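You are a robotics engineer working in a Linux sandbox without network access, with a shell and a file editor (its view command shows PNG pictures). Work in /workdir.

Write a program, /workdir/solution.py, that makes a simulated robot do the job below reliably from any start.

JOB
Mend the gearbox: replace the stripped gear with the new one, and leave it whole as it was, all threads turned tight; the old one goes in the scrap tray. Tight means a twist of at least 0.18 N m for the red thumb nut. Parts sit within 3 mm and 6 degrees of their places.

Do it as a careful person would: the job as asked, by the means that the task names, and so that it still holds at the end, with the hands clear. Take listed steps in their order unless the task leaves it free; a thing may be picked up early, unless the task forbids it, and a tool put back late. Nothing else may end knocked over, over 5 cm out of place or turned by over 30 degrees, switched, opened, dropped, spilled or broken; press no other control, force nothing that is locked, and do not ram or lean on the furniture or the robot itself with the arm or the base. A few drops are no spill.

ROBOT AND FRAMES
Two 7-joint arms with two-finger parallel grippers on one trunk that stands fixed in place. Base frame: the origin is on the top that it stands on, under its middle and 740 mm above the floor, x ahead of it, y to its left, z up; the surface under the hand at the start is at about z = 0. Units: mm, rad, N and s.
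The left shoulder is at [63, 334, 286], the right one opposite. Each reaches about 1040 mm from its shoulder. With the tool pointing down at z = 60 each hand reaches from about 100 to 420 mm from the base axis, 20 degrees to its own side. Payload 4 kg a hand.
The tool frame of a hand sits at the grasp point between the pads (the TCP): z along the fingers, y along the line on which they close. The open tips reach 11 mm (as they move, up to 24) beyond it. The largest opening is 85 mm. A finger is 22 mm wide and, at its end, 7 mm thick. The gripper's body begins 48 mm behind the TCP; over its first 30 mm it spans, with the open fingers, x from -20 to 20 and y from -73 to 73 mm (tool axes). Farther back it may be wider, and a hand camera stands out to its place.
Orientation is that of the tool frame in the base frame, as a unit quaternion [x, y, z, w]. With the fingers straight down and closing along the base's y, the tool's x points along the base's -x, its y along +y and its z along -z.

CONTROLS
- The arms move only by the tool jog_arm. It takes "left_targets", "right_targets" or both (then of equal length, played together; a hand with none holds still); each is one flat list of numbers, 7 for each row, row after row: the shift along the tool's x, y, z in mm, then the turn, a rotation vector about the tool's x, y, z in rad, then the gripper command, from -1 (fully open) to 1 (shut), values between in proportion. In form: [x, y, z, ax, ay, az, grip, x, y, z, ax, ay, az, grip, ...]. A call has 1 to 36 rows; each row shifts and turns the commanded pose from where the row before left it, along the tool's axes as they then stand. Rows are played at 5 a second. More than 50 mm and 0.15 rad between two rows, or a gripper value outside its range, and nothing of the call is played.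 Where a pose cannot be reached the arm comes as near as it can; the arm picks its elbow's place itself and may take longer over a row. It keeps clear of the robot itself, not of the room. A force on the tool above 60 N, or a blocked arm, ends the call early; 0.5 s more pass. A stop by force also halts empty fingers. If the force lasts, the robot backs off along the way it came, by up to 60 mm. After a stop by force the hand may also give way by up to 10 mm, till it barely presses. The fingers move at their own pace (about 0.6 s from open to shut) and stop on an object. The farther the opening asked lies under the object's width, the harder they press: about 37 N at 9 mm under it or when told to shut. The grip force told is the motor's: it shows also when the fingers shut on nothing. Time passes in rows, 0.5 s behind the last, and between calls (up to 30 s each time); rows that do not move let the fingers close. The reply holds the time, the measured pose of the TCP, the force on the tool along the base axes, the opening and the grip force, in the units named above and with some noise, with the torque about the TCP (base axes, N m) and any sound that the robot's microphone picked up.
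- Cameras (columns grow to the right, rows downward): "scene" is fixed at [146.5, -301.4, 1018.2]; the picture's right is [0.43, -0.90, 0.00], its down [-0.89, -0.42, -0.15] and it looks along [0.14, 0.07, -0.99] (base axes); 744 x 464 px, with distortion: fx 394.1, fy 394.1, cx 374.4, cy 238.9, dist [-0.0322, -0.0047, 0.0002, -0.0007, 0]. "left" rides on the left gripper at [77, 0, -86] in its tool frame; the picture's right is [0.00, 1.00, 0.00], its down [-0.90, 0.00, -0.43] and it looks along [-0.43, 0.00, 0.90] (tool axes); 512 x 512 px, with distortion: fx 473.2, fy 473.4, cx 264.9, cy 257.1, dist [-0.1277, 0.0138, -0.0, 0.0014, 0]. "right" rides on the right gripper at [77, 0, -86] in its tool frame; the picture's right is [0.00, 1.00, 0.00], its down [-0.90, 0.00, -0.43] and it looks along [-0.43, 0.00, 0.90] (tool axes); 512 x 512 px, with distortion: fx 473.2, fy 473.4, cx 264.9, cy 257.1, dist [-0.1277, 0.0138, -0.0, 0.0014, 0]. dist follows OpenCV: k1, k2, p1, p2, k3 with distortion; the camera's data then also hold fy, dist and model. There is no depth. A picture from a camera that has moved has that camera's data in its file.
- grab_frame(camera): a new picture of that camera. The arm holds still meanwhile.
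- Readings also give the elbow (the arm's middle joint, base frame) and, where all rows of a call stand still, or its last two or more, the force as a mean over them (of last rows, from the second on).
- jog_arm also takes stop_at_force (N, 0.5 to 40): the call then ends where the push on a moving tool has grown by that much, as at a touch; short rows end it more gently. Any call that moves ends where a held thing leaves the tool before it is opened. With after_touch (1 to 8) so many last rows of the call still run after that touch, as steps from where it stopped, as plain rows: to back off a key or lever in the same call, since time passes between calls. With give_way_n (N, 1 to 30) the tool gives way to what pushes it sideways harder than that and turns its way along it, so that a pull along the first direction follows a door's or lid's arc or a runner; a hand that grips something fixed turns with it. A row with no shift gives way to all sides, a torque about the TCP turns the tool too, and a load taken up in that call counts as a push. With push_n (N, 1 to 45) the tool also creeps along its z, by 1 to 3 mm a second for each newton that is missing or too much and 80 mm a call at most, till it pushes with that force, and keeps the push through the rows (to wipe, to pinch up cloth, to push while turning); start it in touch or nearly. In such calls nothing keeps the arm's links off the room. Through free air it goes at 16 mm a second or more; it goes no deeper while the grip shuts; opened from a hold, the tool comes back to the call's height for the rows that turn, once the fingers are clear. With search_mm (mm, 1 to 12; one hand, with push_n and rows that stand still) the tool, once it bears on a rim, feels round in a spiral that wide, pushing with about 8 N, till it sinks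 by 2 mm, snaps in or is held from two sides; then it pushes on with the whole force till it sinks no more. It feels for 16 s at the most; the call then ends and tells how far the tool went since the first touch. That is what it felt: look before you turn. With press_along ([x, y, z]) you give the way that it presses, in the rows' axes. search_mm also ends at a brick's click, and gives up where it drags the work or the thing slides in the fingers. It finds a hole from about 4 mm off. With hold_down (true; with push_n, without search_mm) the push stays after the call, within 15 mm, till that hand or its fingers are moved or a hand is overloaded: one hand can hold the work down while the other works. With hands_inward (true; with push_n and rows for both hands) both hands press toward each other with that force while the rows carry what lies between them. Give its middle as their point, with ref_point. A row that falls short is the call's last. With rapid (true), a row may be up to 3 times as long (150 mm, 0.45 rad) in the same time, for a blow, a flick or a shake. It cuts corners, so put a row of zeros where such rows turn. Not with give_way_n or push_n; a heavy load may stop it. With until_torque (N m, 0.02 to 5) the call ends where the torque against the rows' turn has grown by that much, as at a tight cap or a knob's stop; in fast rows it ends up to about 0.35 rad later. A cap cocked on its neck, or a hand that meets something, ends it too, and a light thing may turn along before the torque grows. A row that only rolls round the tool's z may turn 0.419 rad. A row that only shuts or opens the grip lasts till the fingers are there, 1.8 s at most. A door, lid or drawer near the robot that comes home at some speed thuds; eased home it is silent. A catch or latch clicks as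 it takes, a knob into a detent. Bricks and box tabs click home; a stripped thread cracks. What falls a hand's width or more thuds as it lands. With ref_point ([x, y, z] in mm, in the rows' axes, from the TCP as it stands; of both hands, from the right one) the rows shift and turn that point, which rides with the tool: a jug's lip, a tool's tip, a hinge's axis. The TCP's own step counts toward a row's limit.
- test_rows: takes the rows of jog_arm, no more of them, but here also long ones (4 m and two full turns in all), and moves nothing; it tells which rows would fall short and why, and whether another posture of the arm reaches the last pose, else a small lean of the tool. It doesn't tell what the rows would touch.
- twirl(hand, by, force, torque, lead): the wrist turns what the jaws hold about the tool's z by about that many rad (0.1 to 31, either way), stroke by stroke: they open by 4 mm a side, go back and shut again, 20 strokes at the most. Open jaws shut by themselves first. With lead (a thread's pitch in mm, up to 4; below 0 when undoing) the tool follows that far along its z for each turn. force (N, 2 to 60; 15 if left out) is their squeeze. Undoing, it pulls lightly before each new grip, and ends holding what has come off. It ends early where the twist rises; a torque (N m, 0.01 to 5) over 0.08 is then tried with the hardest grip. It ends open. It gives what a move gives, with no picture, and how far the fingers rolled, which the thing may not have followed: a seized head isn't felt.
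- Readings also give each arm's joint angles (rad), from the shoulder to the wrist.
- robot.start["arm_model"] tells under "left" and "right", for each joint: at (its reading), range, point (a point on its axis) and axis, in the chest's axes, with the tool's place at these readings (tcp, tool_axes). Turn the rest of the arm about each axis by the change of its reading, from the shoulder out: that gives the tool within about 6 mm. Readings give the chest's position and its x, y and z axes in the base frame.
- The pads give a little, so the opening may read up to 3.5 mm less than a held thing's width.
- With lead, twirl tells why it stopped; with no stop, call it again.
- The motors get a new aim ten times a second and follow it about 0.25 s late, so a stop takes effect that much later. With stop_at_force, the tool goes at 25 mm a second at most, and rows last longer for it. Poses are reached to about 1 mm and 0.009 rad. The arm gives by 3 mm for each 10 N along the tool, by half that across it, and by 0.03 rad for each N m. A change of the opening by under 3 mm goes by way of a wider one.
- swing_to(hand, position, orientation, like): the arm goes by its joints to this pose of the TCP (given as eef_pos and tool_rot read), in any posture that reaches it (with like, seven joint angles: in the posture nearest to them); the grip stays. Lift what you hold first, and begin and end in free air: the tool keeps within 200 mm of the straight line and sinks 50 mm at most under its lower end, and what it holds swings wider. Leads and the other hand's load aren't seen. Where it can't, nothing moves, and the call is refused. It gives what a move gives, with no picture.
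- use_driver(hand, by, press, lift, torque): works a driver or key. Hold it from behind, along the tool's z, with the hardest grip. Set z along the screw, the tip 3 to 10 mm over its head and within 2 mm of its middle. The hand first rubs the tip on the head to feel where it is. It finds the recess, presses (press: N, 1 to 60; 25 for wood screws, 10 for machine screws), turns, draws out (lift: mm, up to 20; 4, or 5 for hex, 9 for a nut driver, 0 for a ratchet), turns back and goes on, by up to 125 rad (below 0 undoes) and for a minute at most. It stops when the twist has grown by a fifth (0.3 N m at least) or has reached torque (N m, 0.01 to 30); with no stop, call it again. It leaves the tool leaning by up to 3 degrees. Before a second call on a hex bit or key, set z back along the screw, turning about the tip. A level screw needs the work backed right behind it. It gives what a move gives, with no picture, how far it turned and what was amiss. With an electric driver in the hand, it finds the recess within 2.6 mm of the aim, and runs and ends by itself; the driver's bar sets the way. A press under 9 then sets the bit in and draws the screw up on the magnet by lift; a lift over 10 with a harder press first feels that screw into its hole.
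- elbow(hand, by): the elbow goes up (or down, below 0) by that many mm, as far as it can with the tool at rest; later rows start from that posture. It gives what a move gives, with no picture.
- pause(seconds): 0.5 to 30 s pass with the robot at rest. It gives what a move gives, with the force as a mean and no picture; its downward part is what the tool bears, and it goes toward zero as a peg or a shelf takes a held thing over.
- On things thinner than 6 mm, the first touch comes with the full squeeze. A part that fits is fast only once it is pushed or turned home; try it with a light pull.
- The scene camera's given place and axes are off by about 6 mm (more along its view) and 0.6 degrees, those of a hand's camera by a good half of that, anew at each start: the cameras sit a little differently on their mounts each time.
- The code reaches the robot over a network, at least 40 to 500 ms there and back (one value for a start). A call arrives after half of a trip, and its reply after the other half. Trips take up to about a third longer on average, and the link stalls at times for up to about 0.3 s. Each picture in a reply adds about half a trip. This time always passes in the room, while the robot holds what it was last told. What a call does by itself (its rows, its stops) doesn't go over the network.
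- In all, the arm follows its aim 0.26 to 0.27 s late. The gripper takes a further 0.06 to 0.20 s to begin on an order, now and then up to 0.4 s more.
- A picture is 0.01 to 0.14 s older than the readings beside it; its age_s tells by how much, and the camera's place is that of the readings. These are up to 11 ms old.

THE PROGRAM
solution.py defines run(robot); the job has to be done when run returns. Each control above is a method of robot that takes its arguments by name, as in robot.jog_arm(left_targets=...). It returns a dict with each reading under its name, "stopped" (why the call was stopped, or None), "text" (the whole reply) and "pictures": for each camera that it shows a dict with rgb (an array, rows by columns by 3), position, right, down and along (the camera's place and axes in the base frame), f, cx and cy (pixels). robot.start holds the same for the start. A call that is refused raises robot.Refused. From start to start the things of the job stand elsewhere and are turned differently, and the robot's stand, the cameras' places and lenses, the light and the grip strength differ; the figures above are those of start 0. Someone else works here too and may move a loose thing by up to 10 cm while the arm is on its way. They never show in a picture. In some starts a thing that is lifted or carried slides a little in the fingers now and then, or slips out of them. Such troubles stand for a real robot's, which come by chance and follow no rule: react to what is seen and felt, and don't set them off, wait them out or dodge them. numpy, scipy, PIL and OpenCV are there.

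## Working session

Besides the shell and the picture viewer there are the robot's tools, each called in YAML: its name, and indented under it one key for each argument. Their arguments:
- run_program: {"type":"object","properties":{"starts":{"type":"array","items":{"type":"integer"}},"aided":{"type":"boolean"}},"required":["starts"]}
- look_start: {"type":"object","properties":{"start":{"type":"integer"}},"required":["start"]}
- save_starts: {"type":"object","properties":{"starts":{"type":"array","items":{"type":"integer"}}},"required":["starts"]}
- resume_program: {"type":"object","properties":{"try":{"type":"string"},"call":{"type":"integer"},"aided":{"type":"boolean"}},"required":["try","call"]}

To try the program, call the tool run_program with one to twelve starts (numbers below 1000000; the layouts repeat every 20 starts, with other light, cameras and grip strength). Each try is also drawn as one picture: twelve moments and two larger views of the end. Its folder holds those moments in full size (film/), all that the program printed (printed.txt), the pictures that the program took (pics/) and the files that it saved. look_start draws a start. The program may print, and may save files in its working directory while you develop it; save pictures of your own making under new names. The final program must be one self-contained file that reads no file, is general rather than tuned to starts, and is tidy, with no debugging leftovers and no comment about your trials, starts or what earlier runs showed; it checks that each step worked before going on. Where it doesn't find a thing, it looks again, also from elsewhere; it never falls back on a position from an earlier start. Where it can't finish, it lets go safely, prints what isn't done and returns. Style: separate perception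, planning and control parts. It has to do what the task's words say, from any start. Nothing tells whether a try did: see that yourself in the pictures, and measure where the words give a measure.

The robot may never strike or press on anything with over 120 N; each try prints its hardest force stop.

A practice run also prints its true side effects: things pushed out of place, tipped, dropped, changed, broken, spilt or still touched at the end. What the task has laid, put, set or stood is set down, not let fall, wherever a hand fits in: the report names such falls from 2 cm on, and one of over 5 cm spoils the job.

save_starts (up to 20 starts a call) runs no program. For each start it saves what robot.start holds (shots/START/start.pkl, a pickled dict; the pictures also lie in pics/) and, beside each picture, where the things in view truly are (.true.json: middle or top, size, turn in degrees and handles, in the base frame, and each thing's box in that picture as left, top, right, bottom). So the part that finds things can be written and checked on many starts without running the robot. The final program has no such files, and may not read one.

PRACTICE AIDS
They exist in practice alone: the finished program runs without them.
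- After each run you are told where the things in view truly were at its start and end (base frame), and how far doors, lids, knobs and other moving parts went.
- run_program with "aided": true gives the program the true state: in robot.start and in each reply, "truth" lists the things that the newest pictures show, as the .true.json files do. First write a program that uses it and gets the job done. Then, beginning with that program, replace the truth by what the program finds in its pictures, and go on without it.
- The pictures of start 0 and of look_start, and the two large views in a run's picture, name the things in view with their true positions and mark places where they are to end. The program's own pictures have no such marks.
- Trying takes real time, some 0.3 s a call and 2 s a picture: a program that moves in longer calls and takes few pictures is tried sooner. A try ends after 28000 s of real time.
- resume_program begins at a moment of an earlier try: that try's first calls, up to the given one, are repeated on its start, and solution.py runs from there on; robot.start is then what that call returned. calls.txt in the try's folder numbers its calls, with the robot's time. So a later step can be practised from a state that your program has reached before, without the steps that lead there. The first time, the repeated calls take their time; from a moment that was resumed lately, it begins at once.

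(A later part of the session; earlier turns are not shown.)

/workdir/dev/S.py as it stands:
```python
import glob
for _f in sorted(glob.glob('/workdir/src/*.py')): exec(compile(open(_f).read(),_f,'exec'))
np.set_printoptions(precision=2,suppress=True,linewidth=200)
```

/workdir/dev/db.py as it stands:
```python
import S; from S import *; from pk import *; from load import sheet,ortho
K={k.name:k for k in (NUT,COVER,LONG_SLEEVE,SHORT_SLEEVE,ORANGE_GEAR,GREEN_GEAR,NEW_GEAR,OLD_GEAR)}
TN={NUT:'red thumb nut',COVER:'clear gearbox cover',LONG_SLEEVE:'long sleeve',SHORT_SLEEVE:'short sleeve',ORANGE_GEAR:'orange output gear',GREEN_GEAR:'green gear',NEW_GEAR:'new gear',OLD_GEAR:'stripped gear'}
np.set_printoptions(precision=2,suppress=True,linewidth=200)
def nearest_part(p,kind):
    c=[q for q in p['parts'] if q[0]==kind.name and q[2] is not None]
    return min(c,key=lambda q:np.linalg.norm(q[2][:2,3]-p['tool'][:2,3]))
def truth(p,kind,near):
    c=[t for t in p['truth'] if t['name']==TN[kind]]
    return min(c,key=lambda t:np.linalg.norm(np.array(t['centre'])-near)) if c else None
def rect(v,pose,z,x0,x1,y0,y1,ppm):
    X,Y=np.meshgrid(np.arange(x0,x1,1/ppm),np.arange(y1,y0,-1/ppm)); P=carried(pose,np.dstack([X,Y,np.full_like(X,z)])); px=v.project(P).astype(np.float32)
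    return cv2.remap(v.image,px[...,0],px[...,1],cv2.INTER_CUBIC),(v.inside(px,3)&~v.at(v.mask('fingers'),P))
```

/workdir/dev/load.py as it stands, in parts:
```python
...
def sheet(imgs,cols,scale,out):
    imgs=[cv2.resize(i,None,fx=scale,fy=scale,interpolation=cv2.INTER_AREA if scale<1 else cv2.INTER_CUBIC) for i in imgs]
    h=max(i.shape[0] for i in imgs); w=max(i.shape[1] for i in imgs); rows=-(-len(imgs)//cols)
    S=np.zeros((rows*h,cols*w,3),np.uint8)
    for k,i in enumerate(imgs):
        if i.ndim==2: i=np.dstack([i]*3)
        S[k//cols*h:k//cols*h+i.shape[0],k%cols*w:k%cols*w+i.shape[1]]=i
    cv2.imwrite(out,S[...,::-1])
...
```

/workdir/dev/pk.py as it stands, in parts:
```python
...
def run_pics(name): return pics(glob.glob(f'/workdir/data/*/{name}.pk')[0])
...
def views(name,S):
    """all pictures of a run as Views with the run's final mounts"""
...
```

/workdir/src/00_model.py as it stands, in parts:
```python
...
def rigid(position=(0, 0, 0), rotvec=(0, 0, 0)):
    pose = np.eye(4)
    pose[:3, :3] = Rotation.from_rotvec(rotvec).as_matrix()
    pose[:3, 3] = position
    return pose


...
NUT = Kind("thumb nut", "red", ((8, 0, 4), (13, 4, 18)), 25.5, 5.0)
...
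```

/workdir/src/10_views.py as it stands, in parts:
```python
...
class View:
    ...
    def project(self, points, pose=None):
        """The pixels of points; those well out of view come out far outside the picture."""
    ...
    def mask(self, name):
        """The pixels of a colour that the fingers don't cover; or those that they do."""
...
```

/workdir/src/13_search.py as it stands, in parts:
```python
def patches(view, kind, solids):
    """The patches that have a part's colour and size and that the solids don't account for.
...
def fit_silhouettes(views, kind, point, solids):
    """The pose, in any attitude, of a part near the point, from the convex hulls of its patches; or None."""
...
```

```bash
cd /workdir; python3 dev/lg.py 024 0 7 15 19 14 | grep -v "hold thumb" | grep -v "thumb nut slid" | cut -c1-190
```

```text
== 024_start0
 279.6 #167 locate new gear [ 305.7 -267.5 10. ] -> None
1100.9 #562 UNSEEN long sleeve lost d [0. 0.] pose[ 440.9 -135.5 0. ] y-50.7 t0.0 TRUE [479.0, -97.0, 13.0] y-49.0 t0
1100.9 #562 pick_up left long sleeve<lost pose[ 440.9 -135.5 0. ] y-50.7 t0.0> RAISED Retry('the long sleeve is not where it was')
1137.8 #582 locate long sleeve [478.2 -91.1 12.8] -> pose[479.1 -96.1 0. ] y0.0 t0.0
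1137.8 #582 find long sleeve<table pose[479.1 -96.1 0. ] y0.0 t0.0> -> None
1834.3 #930 main left calibrated [np.True_, np.True_] real 2037.8321251869202
== 024_start7
 595.0 #313 seen cover table d [0.6 2.7] pose[ 464.5 -277.1 0. ] y-170.3 t0.0 TRUE [452.0, -280.0, 15.0] y-170.0 t0
 785.7 #449 reply [173. 116.8 126. ] F [ 2.6 -0.3 1.4] w 0.2 stopped in row 7 (right hand): the held thing left the tool
 785.7 #449 insert right RAISED Retry('the new gear is not in the fingers')
 788.2 #451 put_aside right -> None
 813.9 #471 find_on_axis new gear<lost pose[173.6 115.9 90.4] y79.6 t0.2> -> None
 861.3 #496 locate new gear [ 59.6 180.1 10. ] -> pose[ 58.6 179.8 0. ] y59.7 t0.0
 861.3 #496 find new gear<table pose[ 58.6 179.8 0. ] y59.7 t0.0> -> None
 907.4 #525 press right 4 -> None
 917.3 #528 press right [[217.2 79.4 103.7 1.2 0. ],[217.2 79.4 103.7 1.2 0. ]] 8 -> None
 954.2 #556 hold green gear w 27.3 d [-1.4 2.1] dyaw 0.11 pose[217.8 44.1 93.2] y-72.9 t0.2 TRUE [218.0, 43.0, 103.0] y-73.0 t0
 954.2 #556 insert right RAISED Retry('the green gear slid in the fingers')
 967.6 #566 put_aside right -> None
 986.0 #585 hold green gear w 27.1 d [0. 1.3] dyaw -0.12 pose[ 59.6 152.2 -0. ] y-46.1 t0.0 TRUE [59.0, 153.0, 10.0] y-46.0 t0
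1027.4 #614 hold orange gear w 16.0 d [-0.1 1.2] dyaw -0.21 pose[199.2 319.7 -0. ] y-108.1 t0.0 TRUE [199.0, 319.0, 21.0] y-108.0 t0
1109.1 #679 hold short sleeve w 13.7 d [-0.2 1.3] dyaw -0.00 pose[369.3 -64.4 -0. ] y-88.6 t0.0 TRUE [369.0, -65.0, 7.0] y-88.0 t0
1116.8 #684 hold short sleeve w 13.9 UNSEEN pose[215.8 42. 92.5] y-89.8 t0.2 TRUE [214.0, 43.0, 98.0] y-90.0 t1
1134.1 #691 press right 4 -> None
1149.9 #704 UNSEEN cover lost d [0. 0.] pose[ 464.7 -277.1 0. ] y-170.3 t0.0 TRUE [452.0, -280.0, 15.0] y-170.0 t0
1149.9 #704 pick_up right cover<lost pose[ 464.7 -277.1 0. ] y-170.3 t0.0> RAISED Retry('the cover is not where it was')
1181.8 #728 locate cover [ 377.8 -193.4 14.5] -> None
1214.6 #750 locate cover [ 464.1 -279.7 14.5] -> pose[ 464.8 -278.2 0. ] y-170.3 t0.0
1214.6 #750 find cover<table pose[ 464.8 -278.2 0. ] y-170.3 t0.0> -> None
1248.9 #770 hold cover w 21.9 d [1.4 0.9] dyaw -0.12 pose[214.8 60. 102.6] y-89.9 t0.7 TRUE [215.0, 47.0, 117.0] y-90.0 t0
1248.9 #770 insert right RAISED Retry('the cover slid in the fingers')
1264.2 #780 put_aside right -> None
1294.2 #804 insert right RAISED Retry('the cover slid in the fingers')
1309.3 #814 put_aside right -> None
1400.3 #886 put_aside right -> None
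1446.6 #925 put_aside right -> None
1494.0 #965 put_aside right -> None
1688.6 #1079 put_aside right -> None
1732.1 #1116 put_aside right -> None
1776.1 #1151 put_aside right -> None
1977.6 #1272 put_aside right -> None
2026.5 #1312 put_aside right -> None
2074.1 #1352 put_aside right -> None
2218.6 #1428 main right calibrated [np.True_, np.True_] real 2624.9714567661285
== 024_start14
 359.6 #193 seen thumb nut table d [ 1.2 -2.6] pose[ 345. -139.6 0. ] y-71.5 t0.0 TRUE [345.0, -139.0, 9.0] y22.0 t0
 949.4 #459 pick_up right stripped gear<table pose[534.8 8.6 0. ] y-49.4 t0.0> RAISED Retry('the right arm was stopped on its way: None')
1941.8 #997 main left calibrated [np.True_, np.True_] real 2242.9418301582336
== 024_start15
 647.9 #337 reply [ 343.9 -208.8 97.3] F [ 0.4 -0.3 0. ] w 0.0 stopped in row 12 (left hand): the held thing left the tool
 647.9 #337 park left 0.00 [] RAISED Retry('the long sleeve is not in the fingers')
 650.7 #339 put_aside left -> None
 681.4 #363 locate long sleeve [376.1 88.9 12.8] -> None
 718.9 #386 locate long sleeve [ 316.4 -208.2 12.8] -> pose[ 319.8 -212.2 0. ] y0.0 t0.0
 718.9 #386 find long sleeve<table pose[ 319.8 -212.2 0. ] y0.0 t0.0> -> None
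1042.2 #606 reply [ 348.2 -170.4 130. ] F [-3.8 -2.2 0.2] w 0.0 stopped in row 10 (left hand): the held thing left the tool
1042.2 #606 insert left RAISED Retry('the orange gear is not in the fingers')
1044.6 #608 put_aside left -> None
1077.0 #633 locate orange gear [428.9 -50.5 21. ] -> pose[429.2 -42.4 0. ] y-1.5 t0.0
1077.0 #633 find orange gear<table pose[429.2 -42.4 0. ] y-1.5 t0.0> -> None
1225.2 #735 press left 4 -> None
1231.6 #738 press left [[ 215.4 -258.6 97.2 -1.6 0. ],[ 215.4 -258.6 97.2 -1.6 0. ]] 8 -> None
1269.5 #768 hold cover w 21.8 d [ 1.3 -0.8] dyaw 0.00 pose[ 216.2 -239.4 102.6] y-90.1 t0.3 TRUE [217.0, -251.0, 117.0] y-90.0 t0
1269.5 #768 insert left RAISED Retry('the cover slid in the fingers')
1282.3 #778 put_aside left -> None
1632.7 #972 UNSEEN thumb nut lost d [0. 0.] pose[344.4 -15.7 0. ] y-81.1 t0.0 TRUE [311.0, 37.0, 9.0] y-175.0 t0
1632.7 #972 pick_up left thumb nut<lost pose[344.4 -15.7 0. ] y-81.1 t0.0> [0.00] RAISED Retry('the thumb nut is not where it was')
1663.6 #996 locate thumb nut [309.4 39.9 9. ] -> pose[311.4 38. 0. ] y0.0 t0.0
1663.6 #996 find thumb nut<table pose[311.4 38. 0. ] y0.0 t0.0> -> None
1720.7 #1037 put_aside left -> None
1889.2 #1117 main left calibrated [np.True_, np.True_] real 2200.904438972473
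== 024_start19
 598.5 #296 seen thumb nut table d [-2.3 -4.5] pose[366. 75.9 0. ] y-98.4 t0.0 TRUE [366.0, 77.0, 9.0] y-8.0 t0
1095.6 #648 hold cover w 22.0 d [ 1.9 -0. ] dyaw 0.11 pose[215.8 60.1 100.5] y-90.0 t0.4 TRUE [217.0, 49.0, 115.0] y-90.0 t0
1095.6 #648 insert right RAISED Retry('the cover slid in the fingers')
1112.5 #658 put_aside right -> None
1129.5 #674 hold cover w 22.0 d [0.1 1.3] dyaw 0.05 pose[ 441.7 -305.2 0.1] y-28.7 t0.0 TRUE [453.0, -310.0, 15.0] y-29.0 t0
1141.5 #679 hold cover w 22.0 d [ 1.9 -0.5] dyaw 0.13 pose[214. 59.9 97.1] y-90.0 t0.4 TRUE [215.0, 49.0, 111.0] y-90.0 t0
1141.5 #679 insert right RAISED Retry('the cover slid in the fingers')
1157.8 #689 put_aside right -> None
1186.7 #710 hold cover w 21.8 d [1.9 0.1] dyaw 0.08 pose[216.4 59.4 103.7] y-90.1 t0.0 TRUE [217.0, 48.0, 118.0] y-90.0 t0
1186.7 #710 insert right RAISED Retry('the cover slid in the fingers')
1203.2 #720 put_aside right -> None
1235.1 #744 hold cover w 22.3 d [1.8 0.6] dyaw 0.10 pose[212.5 55.2 99.5] y-89.7 t0.4 TRUE [213.0, 44.0, 114.0] y-90.0 t0
1254.2 #754 press right 4 -> None
1264.1 #757 press right 4 -> None
1274.1 #760 press right 4 -> None
1276.9 #762 insert right RAISED Retry('the cover stopped 10.9 mm short of its seat')
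1292.2 #771 put_aside right -> None
1324.3 #795 hold cover w 21.8 d [1.3 0.5] dyaw 0.03 pose[215.9 57.8 97.6] y-89.9 t0.4 TRUE [216.0, 46.0, 112.0] y-90.0 t0
1344.8 #805 press right 4 -> None
1401.8 #848 put_aside right -> None
1452.8 #887 put_aside right -> None
1501.5 #924 put_aside right -> None
1717.6 #1050 put_aside right -> None
1769.1 #1090 put_aside right -> None
1819.3 #1129 put_aside right -> None
2022.7 #1245 put_aside right -> None
2075.5 #1285 put_aside right -> None
2128.6 #1325 put_aside right -> None
2279.0 #1402 main right calibrated [np.True_, np.True_] real 2660.296612739563
```

```bash
cd /workdir; grep -h "hold thumb" runs/024_start{18,12}/log.txt | sed 's/  */ /g' | cut -c1-150 | head -30; grep -h twists runs/024_start{0,8,18}/log.txt | sed 's/  */ /g' | cut -c1-250
```

```text
1006.6 #666 hold thumb nut w 25.8 d [-1.7 0.3] dyaw 0.00 pose[368.8 7.5 0. ] y-117.2 t0.0 TRUE [367.0, 6.0, 9.0] y-21.0 t2
1017.6 #676 hold thumb nut w 25.8 d [-2.2 -0.6] dyaw 0.00 pose[185.5 140.6 107.9] y43.8 t0.5 TRUE [186.0, 141.0, 117.0] y139.0 t2
1050.0 #703 hold thumb nut w 25.9 d [-0.2 0.6] dyaw 0.00 pose[367.8 7.9 0.1] y-110.4 t0.0 TRUE [367.0, 7.0, 9.0] y-15.0 t1
1060.6 #713 hold thumb nut w 25.9 d [-1.8 -0.6] dyaw 0.00 pose[184.9 141.8 108. ] y43.6 t0.1 TRUE [186.0, 141.0, 117.0] y139.0 t1
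1093.5 #740 hold thumb nut w 25.9 d [-0. 0.3] dyaw -0.00 pose[368.3 8.1 0.1] y-109.6 t0.0 TRUE [368.0, 8.0, 9.0] y-14.0 t2
1104.0 #750 hold thumb nut w 25.9 d [-2.4 -0.7] dyaw 0.00 pose[183.9 140.3 109.5] y43.8 t0.3 TRUE [185.0, 140.0, 119.0] y139.0 t2
1136.6 #777 hold thumb nut w 26.0 d [-0.7 0.4] dyaw -0.00 pose[368.7 7.5 -0.1] y-109.7 t0.0 TRUE [368.0, 7.0, 9.0] y-14.0 t1
1148.0 #787 hold thumb nut w 26.0 d [-1.5 -0.8] dyaw -0.00 pose[184.7 139.9 106.7] y43.9 t0.1 TRUE [185.0, 140.0, 116.0] y140.0 t1
1294.7 #869 hold thumb nut w 26.3 d [-0. 0.6] dyaw 0.00 pose[370.3 -88.3 0. ] y-120.2 t0.0 TRUE [370.0, -89.0, 9.0] y-28.0 t0
1305.9 #879 hold thumb nut w 26.3 d [-2.2 -0.7] dyaw -0.00 pose[248.5 140.8 108.4] y36.6 t0.3 TRUE [250.0, 140.0, 118.0] y129.0 t0
1340.4 #909 hold thumb nut w 25.9 d [0.3 1. ] dyaw -0.00 pose[367.6 8.6 0. ] y-109.9 t0.0 TRUE [368.0, 8.0, 9.0] y-18.0 t0
1351.4 #919 hold thumb nut w 25.9 d [-2. -1.] dyaw -0.00 pose[246.7 142.2 107.7] y36.4 t1.0 TRUE [248.0, 141.0, 117.0] y128.0 t1
1384.8 #946 hold thumb nut w 25.5 d [0.1 0.6] dyaw -0.00 pose[368.8 9.6 -0. ] y-109.5 t0.0 TRUE [368.0, 9.0, 9.0] y-18.0 t0
1395.1 #956 hold thumb nut w 25.5 d [-2. -0.4] dyaw 0.00 pose[245.4 140.2 107.9] y36.7 t0.3 TRUE [247.0, 140.0, 117.0] y128.0 t0
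1427.2 #983 hold thumb nut w 25.5 d [0.3 0.2] dyaw -0.00 pose[368.4 8.5 0.1] y-109.6 t0.0 TRUE [368.0, 8.0, 9.0] y-18.0 t1
1437.6 #993 hold thumb nut w 25.5 d [-2.6 -0.4] dyaw 0.00 pose[246.2 139.2 107.9] y36.7 t0.3 TRUE [247.0, 139.0, 117.0] y128.0 t1
1562.4 #1056 hold thumb nut w 26.1 d [-0. 0.6] dyaw 0.00 pose[370.6 104.2 0. ] y-97.0 t0.0 TRUE [370.0, 104.0, 9.0] y-6.0 t1
1573.2 #1066 hold thumb nut w 26.1 d [-1.9 -0.6] dyaw 0.00 pose[217. -42.6 107.3] y29.6 t0.6 TRUE [218.0, -43.0, 116.0] y121.0 t1
1605.1 #1093 hold thumb nut w 26.2 d [-0.5 0.7] dyaw 0.00 pose[366.6 9.6 -0. ] y-110.2 t0.0 TRUE [366.0, 9.0, 9.0] y-19.0 t2
1615.4 #1103 hold thumb nut w 26.2 d [-2.1 -0.4] dyaw 0.00 pose[214.9 -43. 108.4] y29.8 t0.2 TRUE [216.0, -44.0, 118.0] y121.0 t2
1650.0 #1133 hold thumb nut w 25.5 d [-0.3 0.4] dyaw 0.00 pose[368. 8.5 0. ] y-109.4 t0.0 TRUE [367.0, 8.0, 9.0] y-18.0 t1
1660.2 #1143 hold thumb nut w 25.5 d [-2.4 -0.1] dyaw -0.00 pose[217.4 -43.7 108.7] y30.2 t0.2 TRUE [218.0, -44.0, 118.0] y121.0 t1
1690.1 #1168 hold thumb nut w 25.6 d [-0.5 0.6] dyaw -0.00 pose[367.9 8.5 0. ] y-110.1 t0.2 TRUE [367.0, 8.0, 10.0] y-20.0 t0
1700.4 #1178 hold thumb nut w 25.6 d [-2.5 -0.8] dyaw -0.00 pose[214.5 -42.4 108. ] y29.7 t0.4 TRUE [215.0, -43.0, 118.0] y120.0 t0
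1078.5 #715 hold thumb nut w 25.6 d [ 0.1 -0.9] dyaw 0.00 pose[ 345.2 -108.3 0. ] y-127.8 t0.0 TRUE [345.0, -108.0, 9.0] y-40.0 t1
1089.9 #725 hold thumb nut w 25.6 d [-0.7 2.3] dyaw 0.00 pose[185.7 141.1 109.4] y43.7 t0.7 TRUE [185.0, 142.0, 119.0] y132.0 t1
1126.5 #755 hold thumb nut w 25.2 d [-0.3 -0.6] dyaw 0.00 pose[ 344.5 -111.7 0. ] y-120.3 t0.0 TRUE [344.0, -112.0, 9.0] y-34.0 t0
1137.9 #765 hold thumb nut w 25.2 d [-0.8 1.5] dyaw -0.00 pose[184. 141.5 108.5] y43.7 t0.7 TRUE [184.0, 142.0, 117.0] y130.0 t1
1171.0 #792 hold thumb nut w 25.5 d [-0.4 -0.9] dyaw -0.00 pose[ 346.2 -113.4 -0. ] y-120.1 t0.0 TRUE [346.0, -114.0, 9.0] y-34.0 t0
1182.7 #802 hold thumb nut w 25.5 d [-0.2 2.1] dyaw 0.00 pose[186.9 140. 107.6] y43.6 t0.2 TRUE [187.0, 141.0, 116.0] y130.0 t0
1477.2 #763 twists 0.10(-4) 0.06(-7) 0.13(-10) 0.11(-12) 0.03(-15) 0.14(-18) 0.08(-20) 0.25(-22) 0.33(-25) turned -0.1
1640.4 #837 twists 0.14(-29) 0.11(-31) 0.13(-34) 0.17(-36) 0.16(-38) 0.06(-40) 0.31(-42) turned -0.0
1825.0 #925 twists 0.05(-42) 0.08(-44) 0.18(-47) 0.21(-50) 0.20(-52) 0.15(-53) 0.20(-54) 0.18(-54) 0.03(-54) 0.02(-54) 0.04(-54) 0.15(-55) 0.16(-56) 0.26(-58) 0.26(-61) 0.33(-63) turned -0.5
1403.6 #820 twists 0.04(-49) 0.07(-51) 0.10(-54) 0.03(-56) 0.19(-57) 0.11(-58) 0.02(-58) 0.12(-58) 0.13(-60) 0.02(-62) 0.21(-64) 0.24(-66) 0.22(-68) 0.36(-70) turned -0.4
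1645.4 #978 twists 0.08(-67) 0.12(-68) 0.11(-68) 0.16(-70) 0.19(-72) 0.15(-74) 0.16(-77) 0.09(-79) 0.18(-81) 0.28(-83) 0.26(-85) 0.34(-87) turned -0.3
1873.0 #1080 twists 0.11(-46) 0.07(-49) 0.09(-51) 0.08(-52) 0.03(-52) 0.12(-53) 0.07(-55) 0.14(-58) 0.23(-60) 0.20(-62) 0.26(-64) 0.31(-66) turned -0.1
1272.7 #847 twists 0.11(-53) 0.16(-56) 0.12(-58) 0.26(-61) 0.09(-63) 0.20(-64) 0.22(-65) 0.22(-65) 0.02(-65) 0.08(-65) 0.17(-65) 0.16(-65) 0.15(-66) 0.26(-68) 0.14(-70) 0.32(-73) turned -0.5
1540.9 #1034 twists 0.08(-68) 0.16(-71) 0.19(-74) 0.19(-76) 0.26(-79) 0.29(-81) 0.32(-84) turned -0.1
1810.7 #1223 twists 0.08(-81) 0.06(-81) 0.25(-83) 0.12(-85) 0.22(-87) 0.21(-89) 0.24(-91) 0.28(-93) 0.39(-95) turned -0.2
```

```bash
cd /workdir/dev; cat > h1.py <<'E'
from db import *
P=run_pics(sys.argv[1] if (sys:=__import__('sys')) else '')
Q=[p for p in P if p['cam']==sys.argv[2]]
def given(p): c=p['pic']; return rigid(c['position'],Rotation.from_matrix(np.column_stack([c['right'],c['down'],c['along']])).as_rotvec())
X=np.median([np.linalg.inv(p['tool'])@given(p) for p in Q],0); X=rigid(X[:3,3],Rotation.from_matrix(X[:3,:3]).as_rotvec()); print(X[:3,3])
D=[]
for p in Q:
    d=np.linalg.inv(p['tool'])@given(p)@np.linalg.inv(X); D.append(np.linalg.norm(d[:3,3]))
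    if 'screw_on' in p['tag']: print(p['n'],p['tag'][-30:],d[:3,3],Rotation.from_matrix(d[:3,:3]).as_rotvec()*1000,p['pic']['age_s'])
print(np.percentile(D,[50,90,99]))
E
python3 h1.py 024_start18 right
```

```text
[ 77.6    0.43 -85.81]
91 /bring:thumb nut/screw_on [-1.78 -0.51  0.12] [ 2.79 -0.85  0.21] 0.02
96 /bring:thumb nut/screw_on [-1.91 -0.56  0.36] [ 2.59  0.5  -0.47] 0.021
101 /bring:thumb nut/screw_on [-1.88 -0.69 -0.08] [0.23 1.45 0.81] 0.016
106 /bring:thumb nut/screw_on [-1.69 -0.7   0.17] [ 2.82  0.53 -0.42] 0.029
110 /bring:thumb nut/screw_on [-1.81 -0.53 -0.03] [ 2.61 -0.06  1.3 ] 0.033
115 /bring:thumb nut/screw_on [-1.95 -0.54 -0.17] [ 0.56  0.82 -0.96] 0.023
120 /bring:thumb nut/screw_on [-2.11 -0.26  0.21] [ 2.78  0.35 -0.7 ] 0.029
125 /bring:thumb nut/screw_on [-2.02 -0.5  -0.1 ] [ 2.55  1.09 -1.4 ] 0.031
129 /bring:thumb nut/screw_on [-2.05 -0.36  0.2 ] [0.46 1.27 0.24] 0.043
134 /bring:thumb nut/screw_on [-2.11 -0.3   0.02] [ 0.93 -0.48  0.29] 0.018
139 /bring:thumb nut/screw_on [-2.12 -0.15 -0.01] [0.36 0.29 0.16] 0.024
144 /bring:thumb nut/screw_on [-1.77 -0.61 -0.21] [ 1.71 -1.38 -0.31] 0.046
[0.5  1.89 2.13]
```

```bash
cd /workdir/dev; cat > g1.py <<'E'
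from db import *
P=views('024_start13',S)
V=[p for p in P if 645.6<p['t']<=680.2]
print([(p['n'],p['cam'],p['tag'][-30:]) for p in V]); print(truth(V[0],NUT,np.array([345,-112,9])))
ims=[]
for p in V:
    v=p['view']; c=v.project(np.array([345,-112,9.])).round().astype(int); im=np.pad(v.rgb,((80,80),(80,80),(0,0)))[c[1]:c[1]+160,c[0]:c[0]+160]; m=np.pad(v.mask('red'),80)[c[1]:c[1]+160,c[0]:c[0]+160].astype(np.uint8)*255
    ims+=[np.clip(im*1.5,0,255).astype(np.uint8),m]; print(c,[pt for _,pt in patches(v,NUT,[])])
sheet(ims[::2]+ims[1::2],len(V),1.6,'a.png')
vs=[p['view'] for p in V]
print(fit_silhouettes(vs,NUT,np.array([357.3,-93,9]),[]))
E
python3 g1.py
```

```text
[(67, 'right', 'nut/find:thumb nut/close_views'), (68, 'right', 'nut/find:thumb nut/close_views'), (69, 'right', 'nut/find:thumb nut/close_views'), (70, 'right', 'nut/find:thumb nut/close_views'), (71, 'right', 'nut/find:thumb nut/close_views')]
{'name': 'red thumb nut', 'centre': [345.0, -112.0, 9.0], 'size': [26.0, 26.0, 18.0], 'yaw': 103.0, 'tilt': 0, 'foot_top_z': [0.0, 18.0]}
[302 157] [array([ 345.1 , -109.64,    9.  ])]
[325 215] [array([ 343.07, -111.56,    9.  ])]
[284 260] [array([ 343.71, -113.66,    9.  ])]
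[223 247] [array([ 345.33, -114.09,    9.  ])]
[204 189] [array([ 347.31, -112.55,    9.  ])]
[[   1.     -0.      0.01  345.43]
 [  -0.      1.      0.03 -111.71]
 [  -0.01   -0.03    1.      2.06]
 [   0.      0.      0.      1.  ]]
```

View /workdir/dev/a.png

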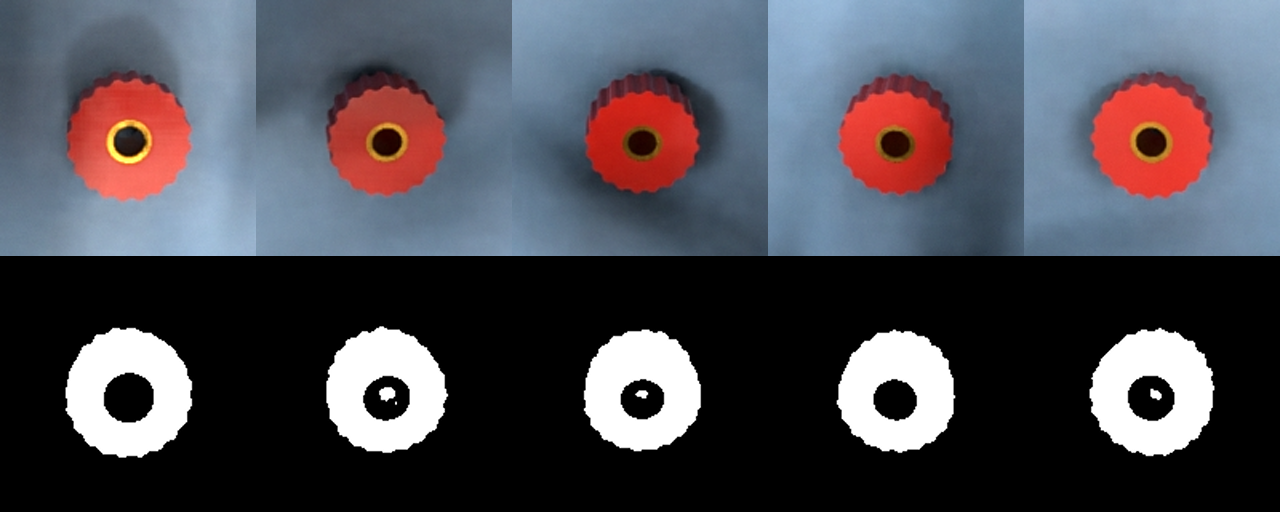

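```bash
cd /workdir/dev; sed -n 1,22p ../runs/024_start13/log.txt | sed 's/  */ /g' | cut -c1-260; cat > g2.py <<'E'
from db import *
P=run_pics('024_start13')
seen={}
for p in P:
    if p['t']>484:
        for t in p['truth']:
            if t['name']=='red thumb nut': seen.setdefault((tuple(t['centre']),t['tilt']),[]).append(p['n'])
for k,v in seen.items(): print(k,len(v),v[:8])
E
python3 g2.py
```

```text
 134.2 #116 measure_gearbox right -> pose[215.8 148.1 0. ] y-90.0 t0.0
 172.6 #139 measure_gearbox left -> pose[214.6 147.6 0. ] y-90.0 t0.0
 229.7 #165 test_rows: left hand would fall short: row 4, 5, 6, 7, 8 (row 4: joint 1 at its end (1 is at the shoulder); short by 9.0 mm and 0.227 rad; another posture of the
 229.7 #166 test_rows: left hand would fall short: row 4, 5, 6, 7, 8 (row 4: joint 1 at its end (1 is at the shoulder); short by 5.0 mm and 0.157 rad; another posture of the
 239.7 #171 close_views [164.8 405.9 10. ] -> .
 239.7 #171 fit_silhouettes new gear [164.8 405.9 10. ] -> pose[163.6 406.8 3.9] y0.1 t8.1
 239.7 #171 locate new gear [164.8 405.9 10. ] -> pose[162.8 406.9 0. ] y-70.2 t0.0
 239.7 #171 find_new_gear -> None
 239.7 #171 survey -> None
 242.7 #173 test_rows: left hand would fall short: row 6, 7, 8, 9, 10, 11 (row 6: joint 1 at its end (1 is at the shoulder); short by 72.0 mm and 0.105 rad; another posture 
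 242.7 #174 test_rows: left hand would fall short: row 6, 7, 8, 9, 10, 11 (row 6: joint 1 at its end (1 is at the shoulder); short by 62.0 mm and 0.087 rad; another posture 
 242.7 #175 test_rows: left hand would fall short: row 6, 7, 8, 9, 10, 11 (row 6: joint 1 at its end (1 is at the shoulder); short by 77.0 mm and 0.122 rad; another posture 
 242.7 #176 test_rows: left hand would fall short: row 6, 7, 8, 9, 10, 11 (row 6: joint 1 at its end (1 is at the shoulder); short by 69.0 mm and 0.105 rad; another posture 
 242.7 #177 test_rows: left hand would fall short: row 6, 7, 8, 9, 10 (row 6: joint 1 at its end (1 is at the shoulder); short by 82.0 mm and 0.14 rad; another posture of th
 242.7 #178 test_rows: left hand would fall short: row 6, 7, 8, 9, 10 (row 6: joint 1 at its end (1 is at the shoulder); short by 75.0 mm and 0.14 rad; another posture of th
 242.7 #179 test_rows: left hand would fall short: row 6, 7, 8, 9, 10 (row 6: joint 1 at its end (1 is at the shoulder); short by 87.0 mm and 0.175 rad; another posture of t
 242.7 #180 test_rows: left hand would fall short: row 6, 7, 8, 9, 10 (row 6: joint 1 at its end (1 is at the shoulder); short by 81.0 mm and 0.175 rad; another posture of t
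 242.7 #181 test_rows: left hand would fall short: row 6, 7, 8, 9, 10 (row 6: joint 1 at its end (1 is at the shoulder); short by 92.0 mm and 0.209 rad; another posture of t
 242.7 #182 test_rows: left hand would fall short: row 6, 7, 8, 9, 10 (row 6: joint 1 at its end (1 is at the shoulder); short by 90.0 mm and 0.209 rad; another posture of t
 242.7 #183 test_rows: left hand would fall short: row 7, 8, 9, 10, 11, 12 (row 7: joint 1 at its end (1 is at the shoulder); short by 33.0 mm and 0.087 rad; another posture
 242.7 #184 test_rows: left hand would fall short: row 7, 8, 9, 10, 11, 12 (row 7: joint 1 at its end (1 is at the shoulder); short by 29.0 mm and 0.07 rad; another posture 
 248.4 #186 reply [104.7 626.3 253.9] F [ 0.2 -0.1 1.2] w 85.3 left hand out of reach, approached as far as the arm can: row 15 (row 15: joint 1 at its end (1 is at the shoulder); short by 18.0 mm and 0.035 rad)
((345.0, -112.0, 9.0), 0) 442 [42, 43, 44, 45, 46, 47, 48, 49]
((706.0, 170.0, 9.0), 180) 190 [42, 43, 44, 45, 46, 47, 48, 49]
((215.0, 56.0, 81.0), 0) 442 [42, 43, 44, 45, 46, 47, 48, 49]
```

View /workdir/runs/024_start13/film.png

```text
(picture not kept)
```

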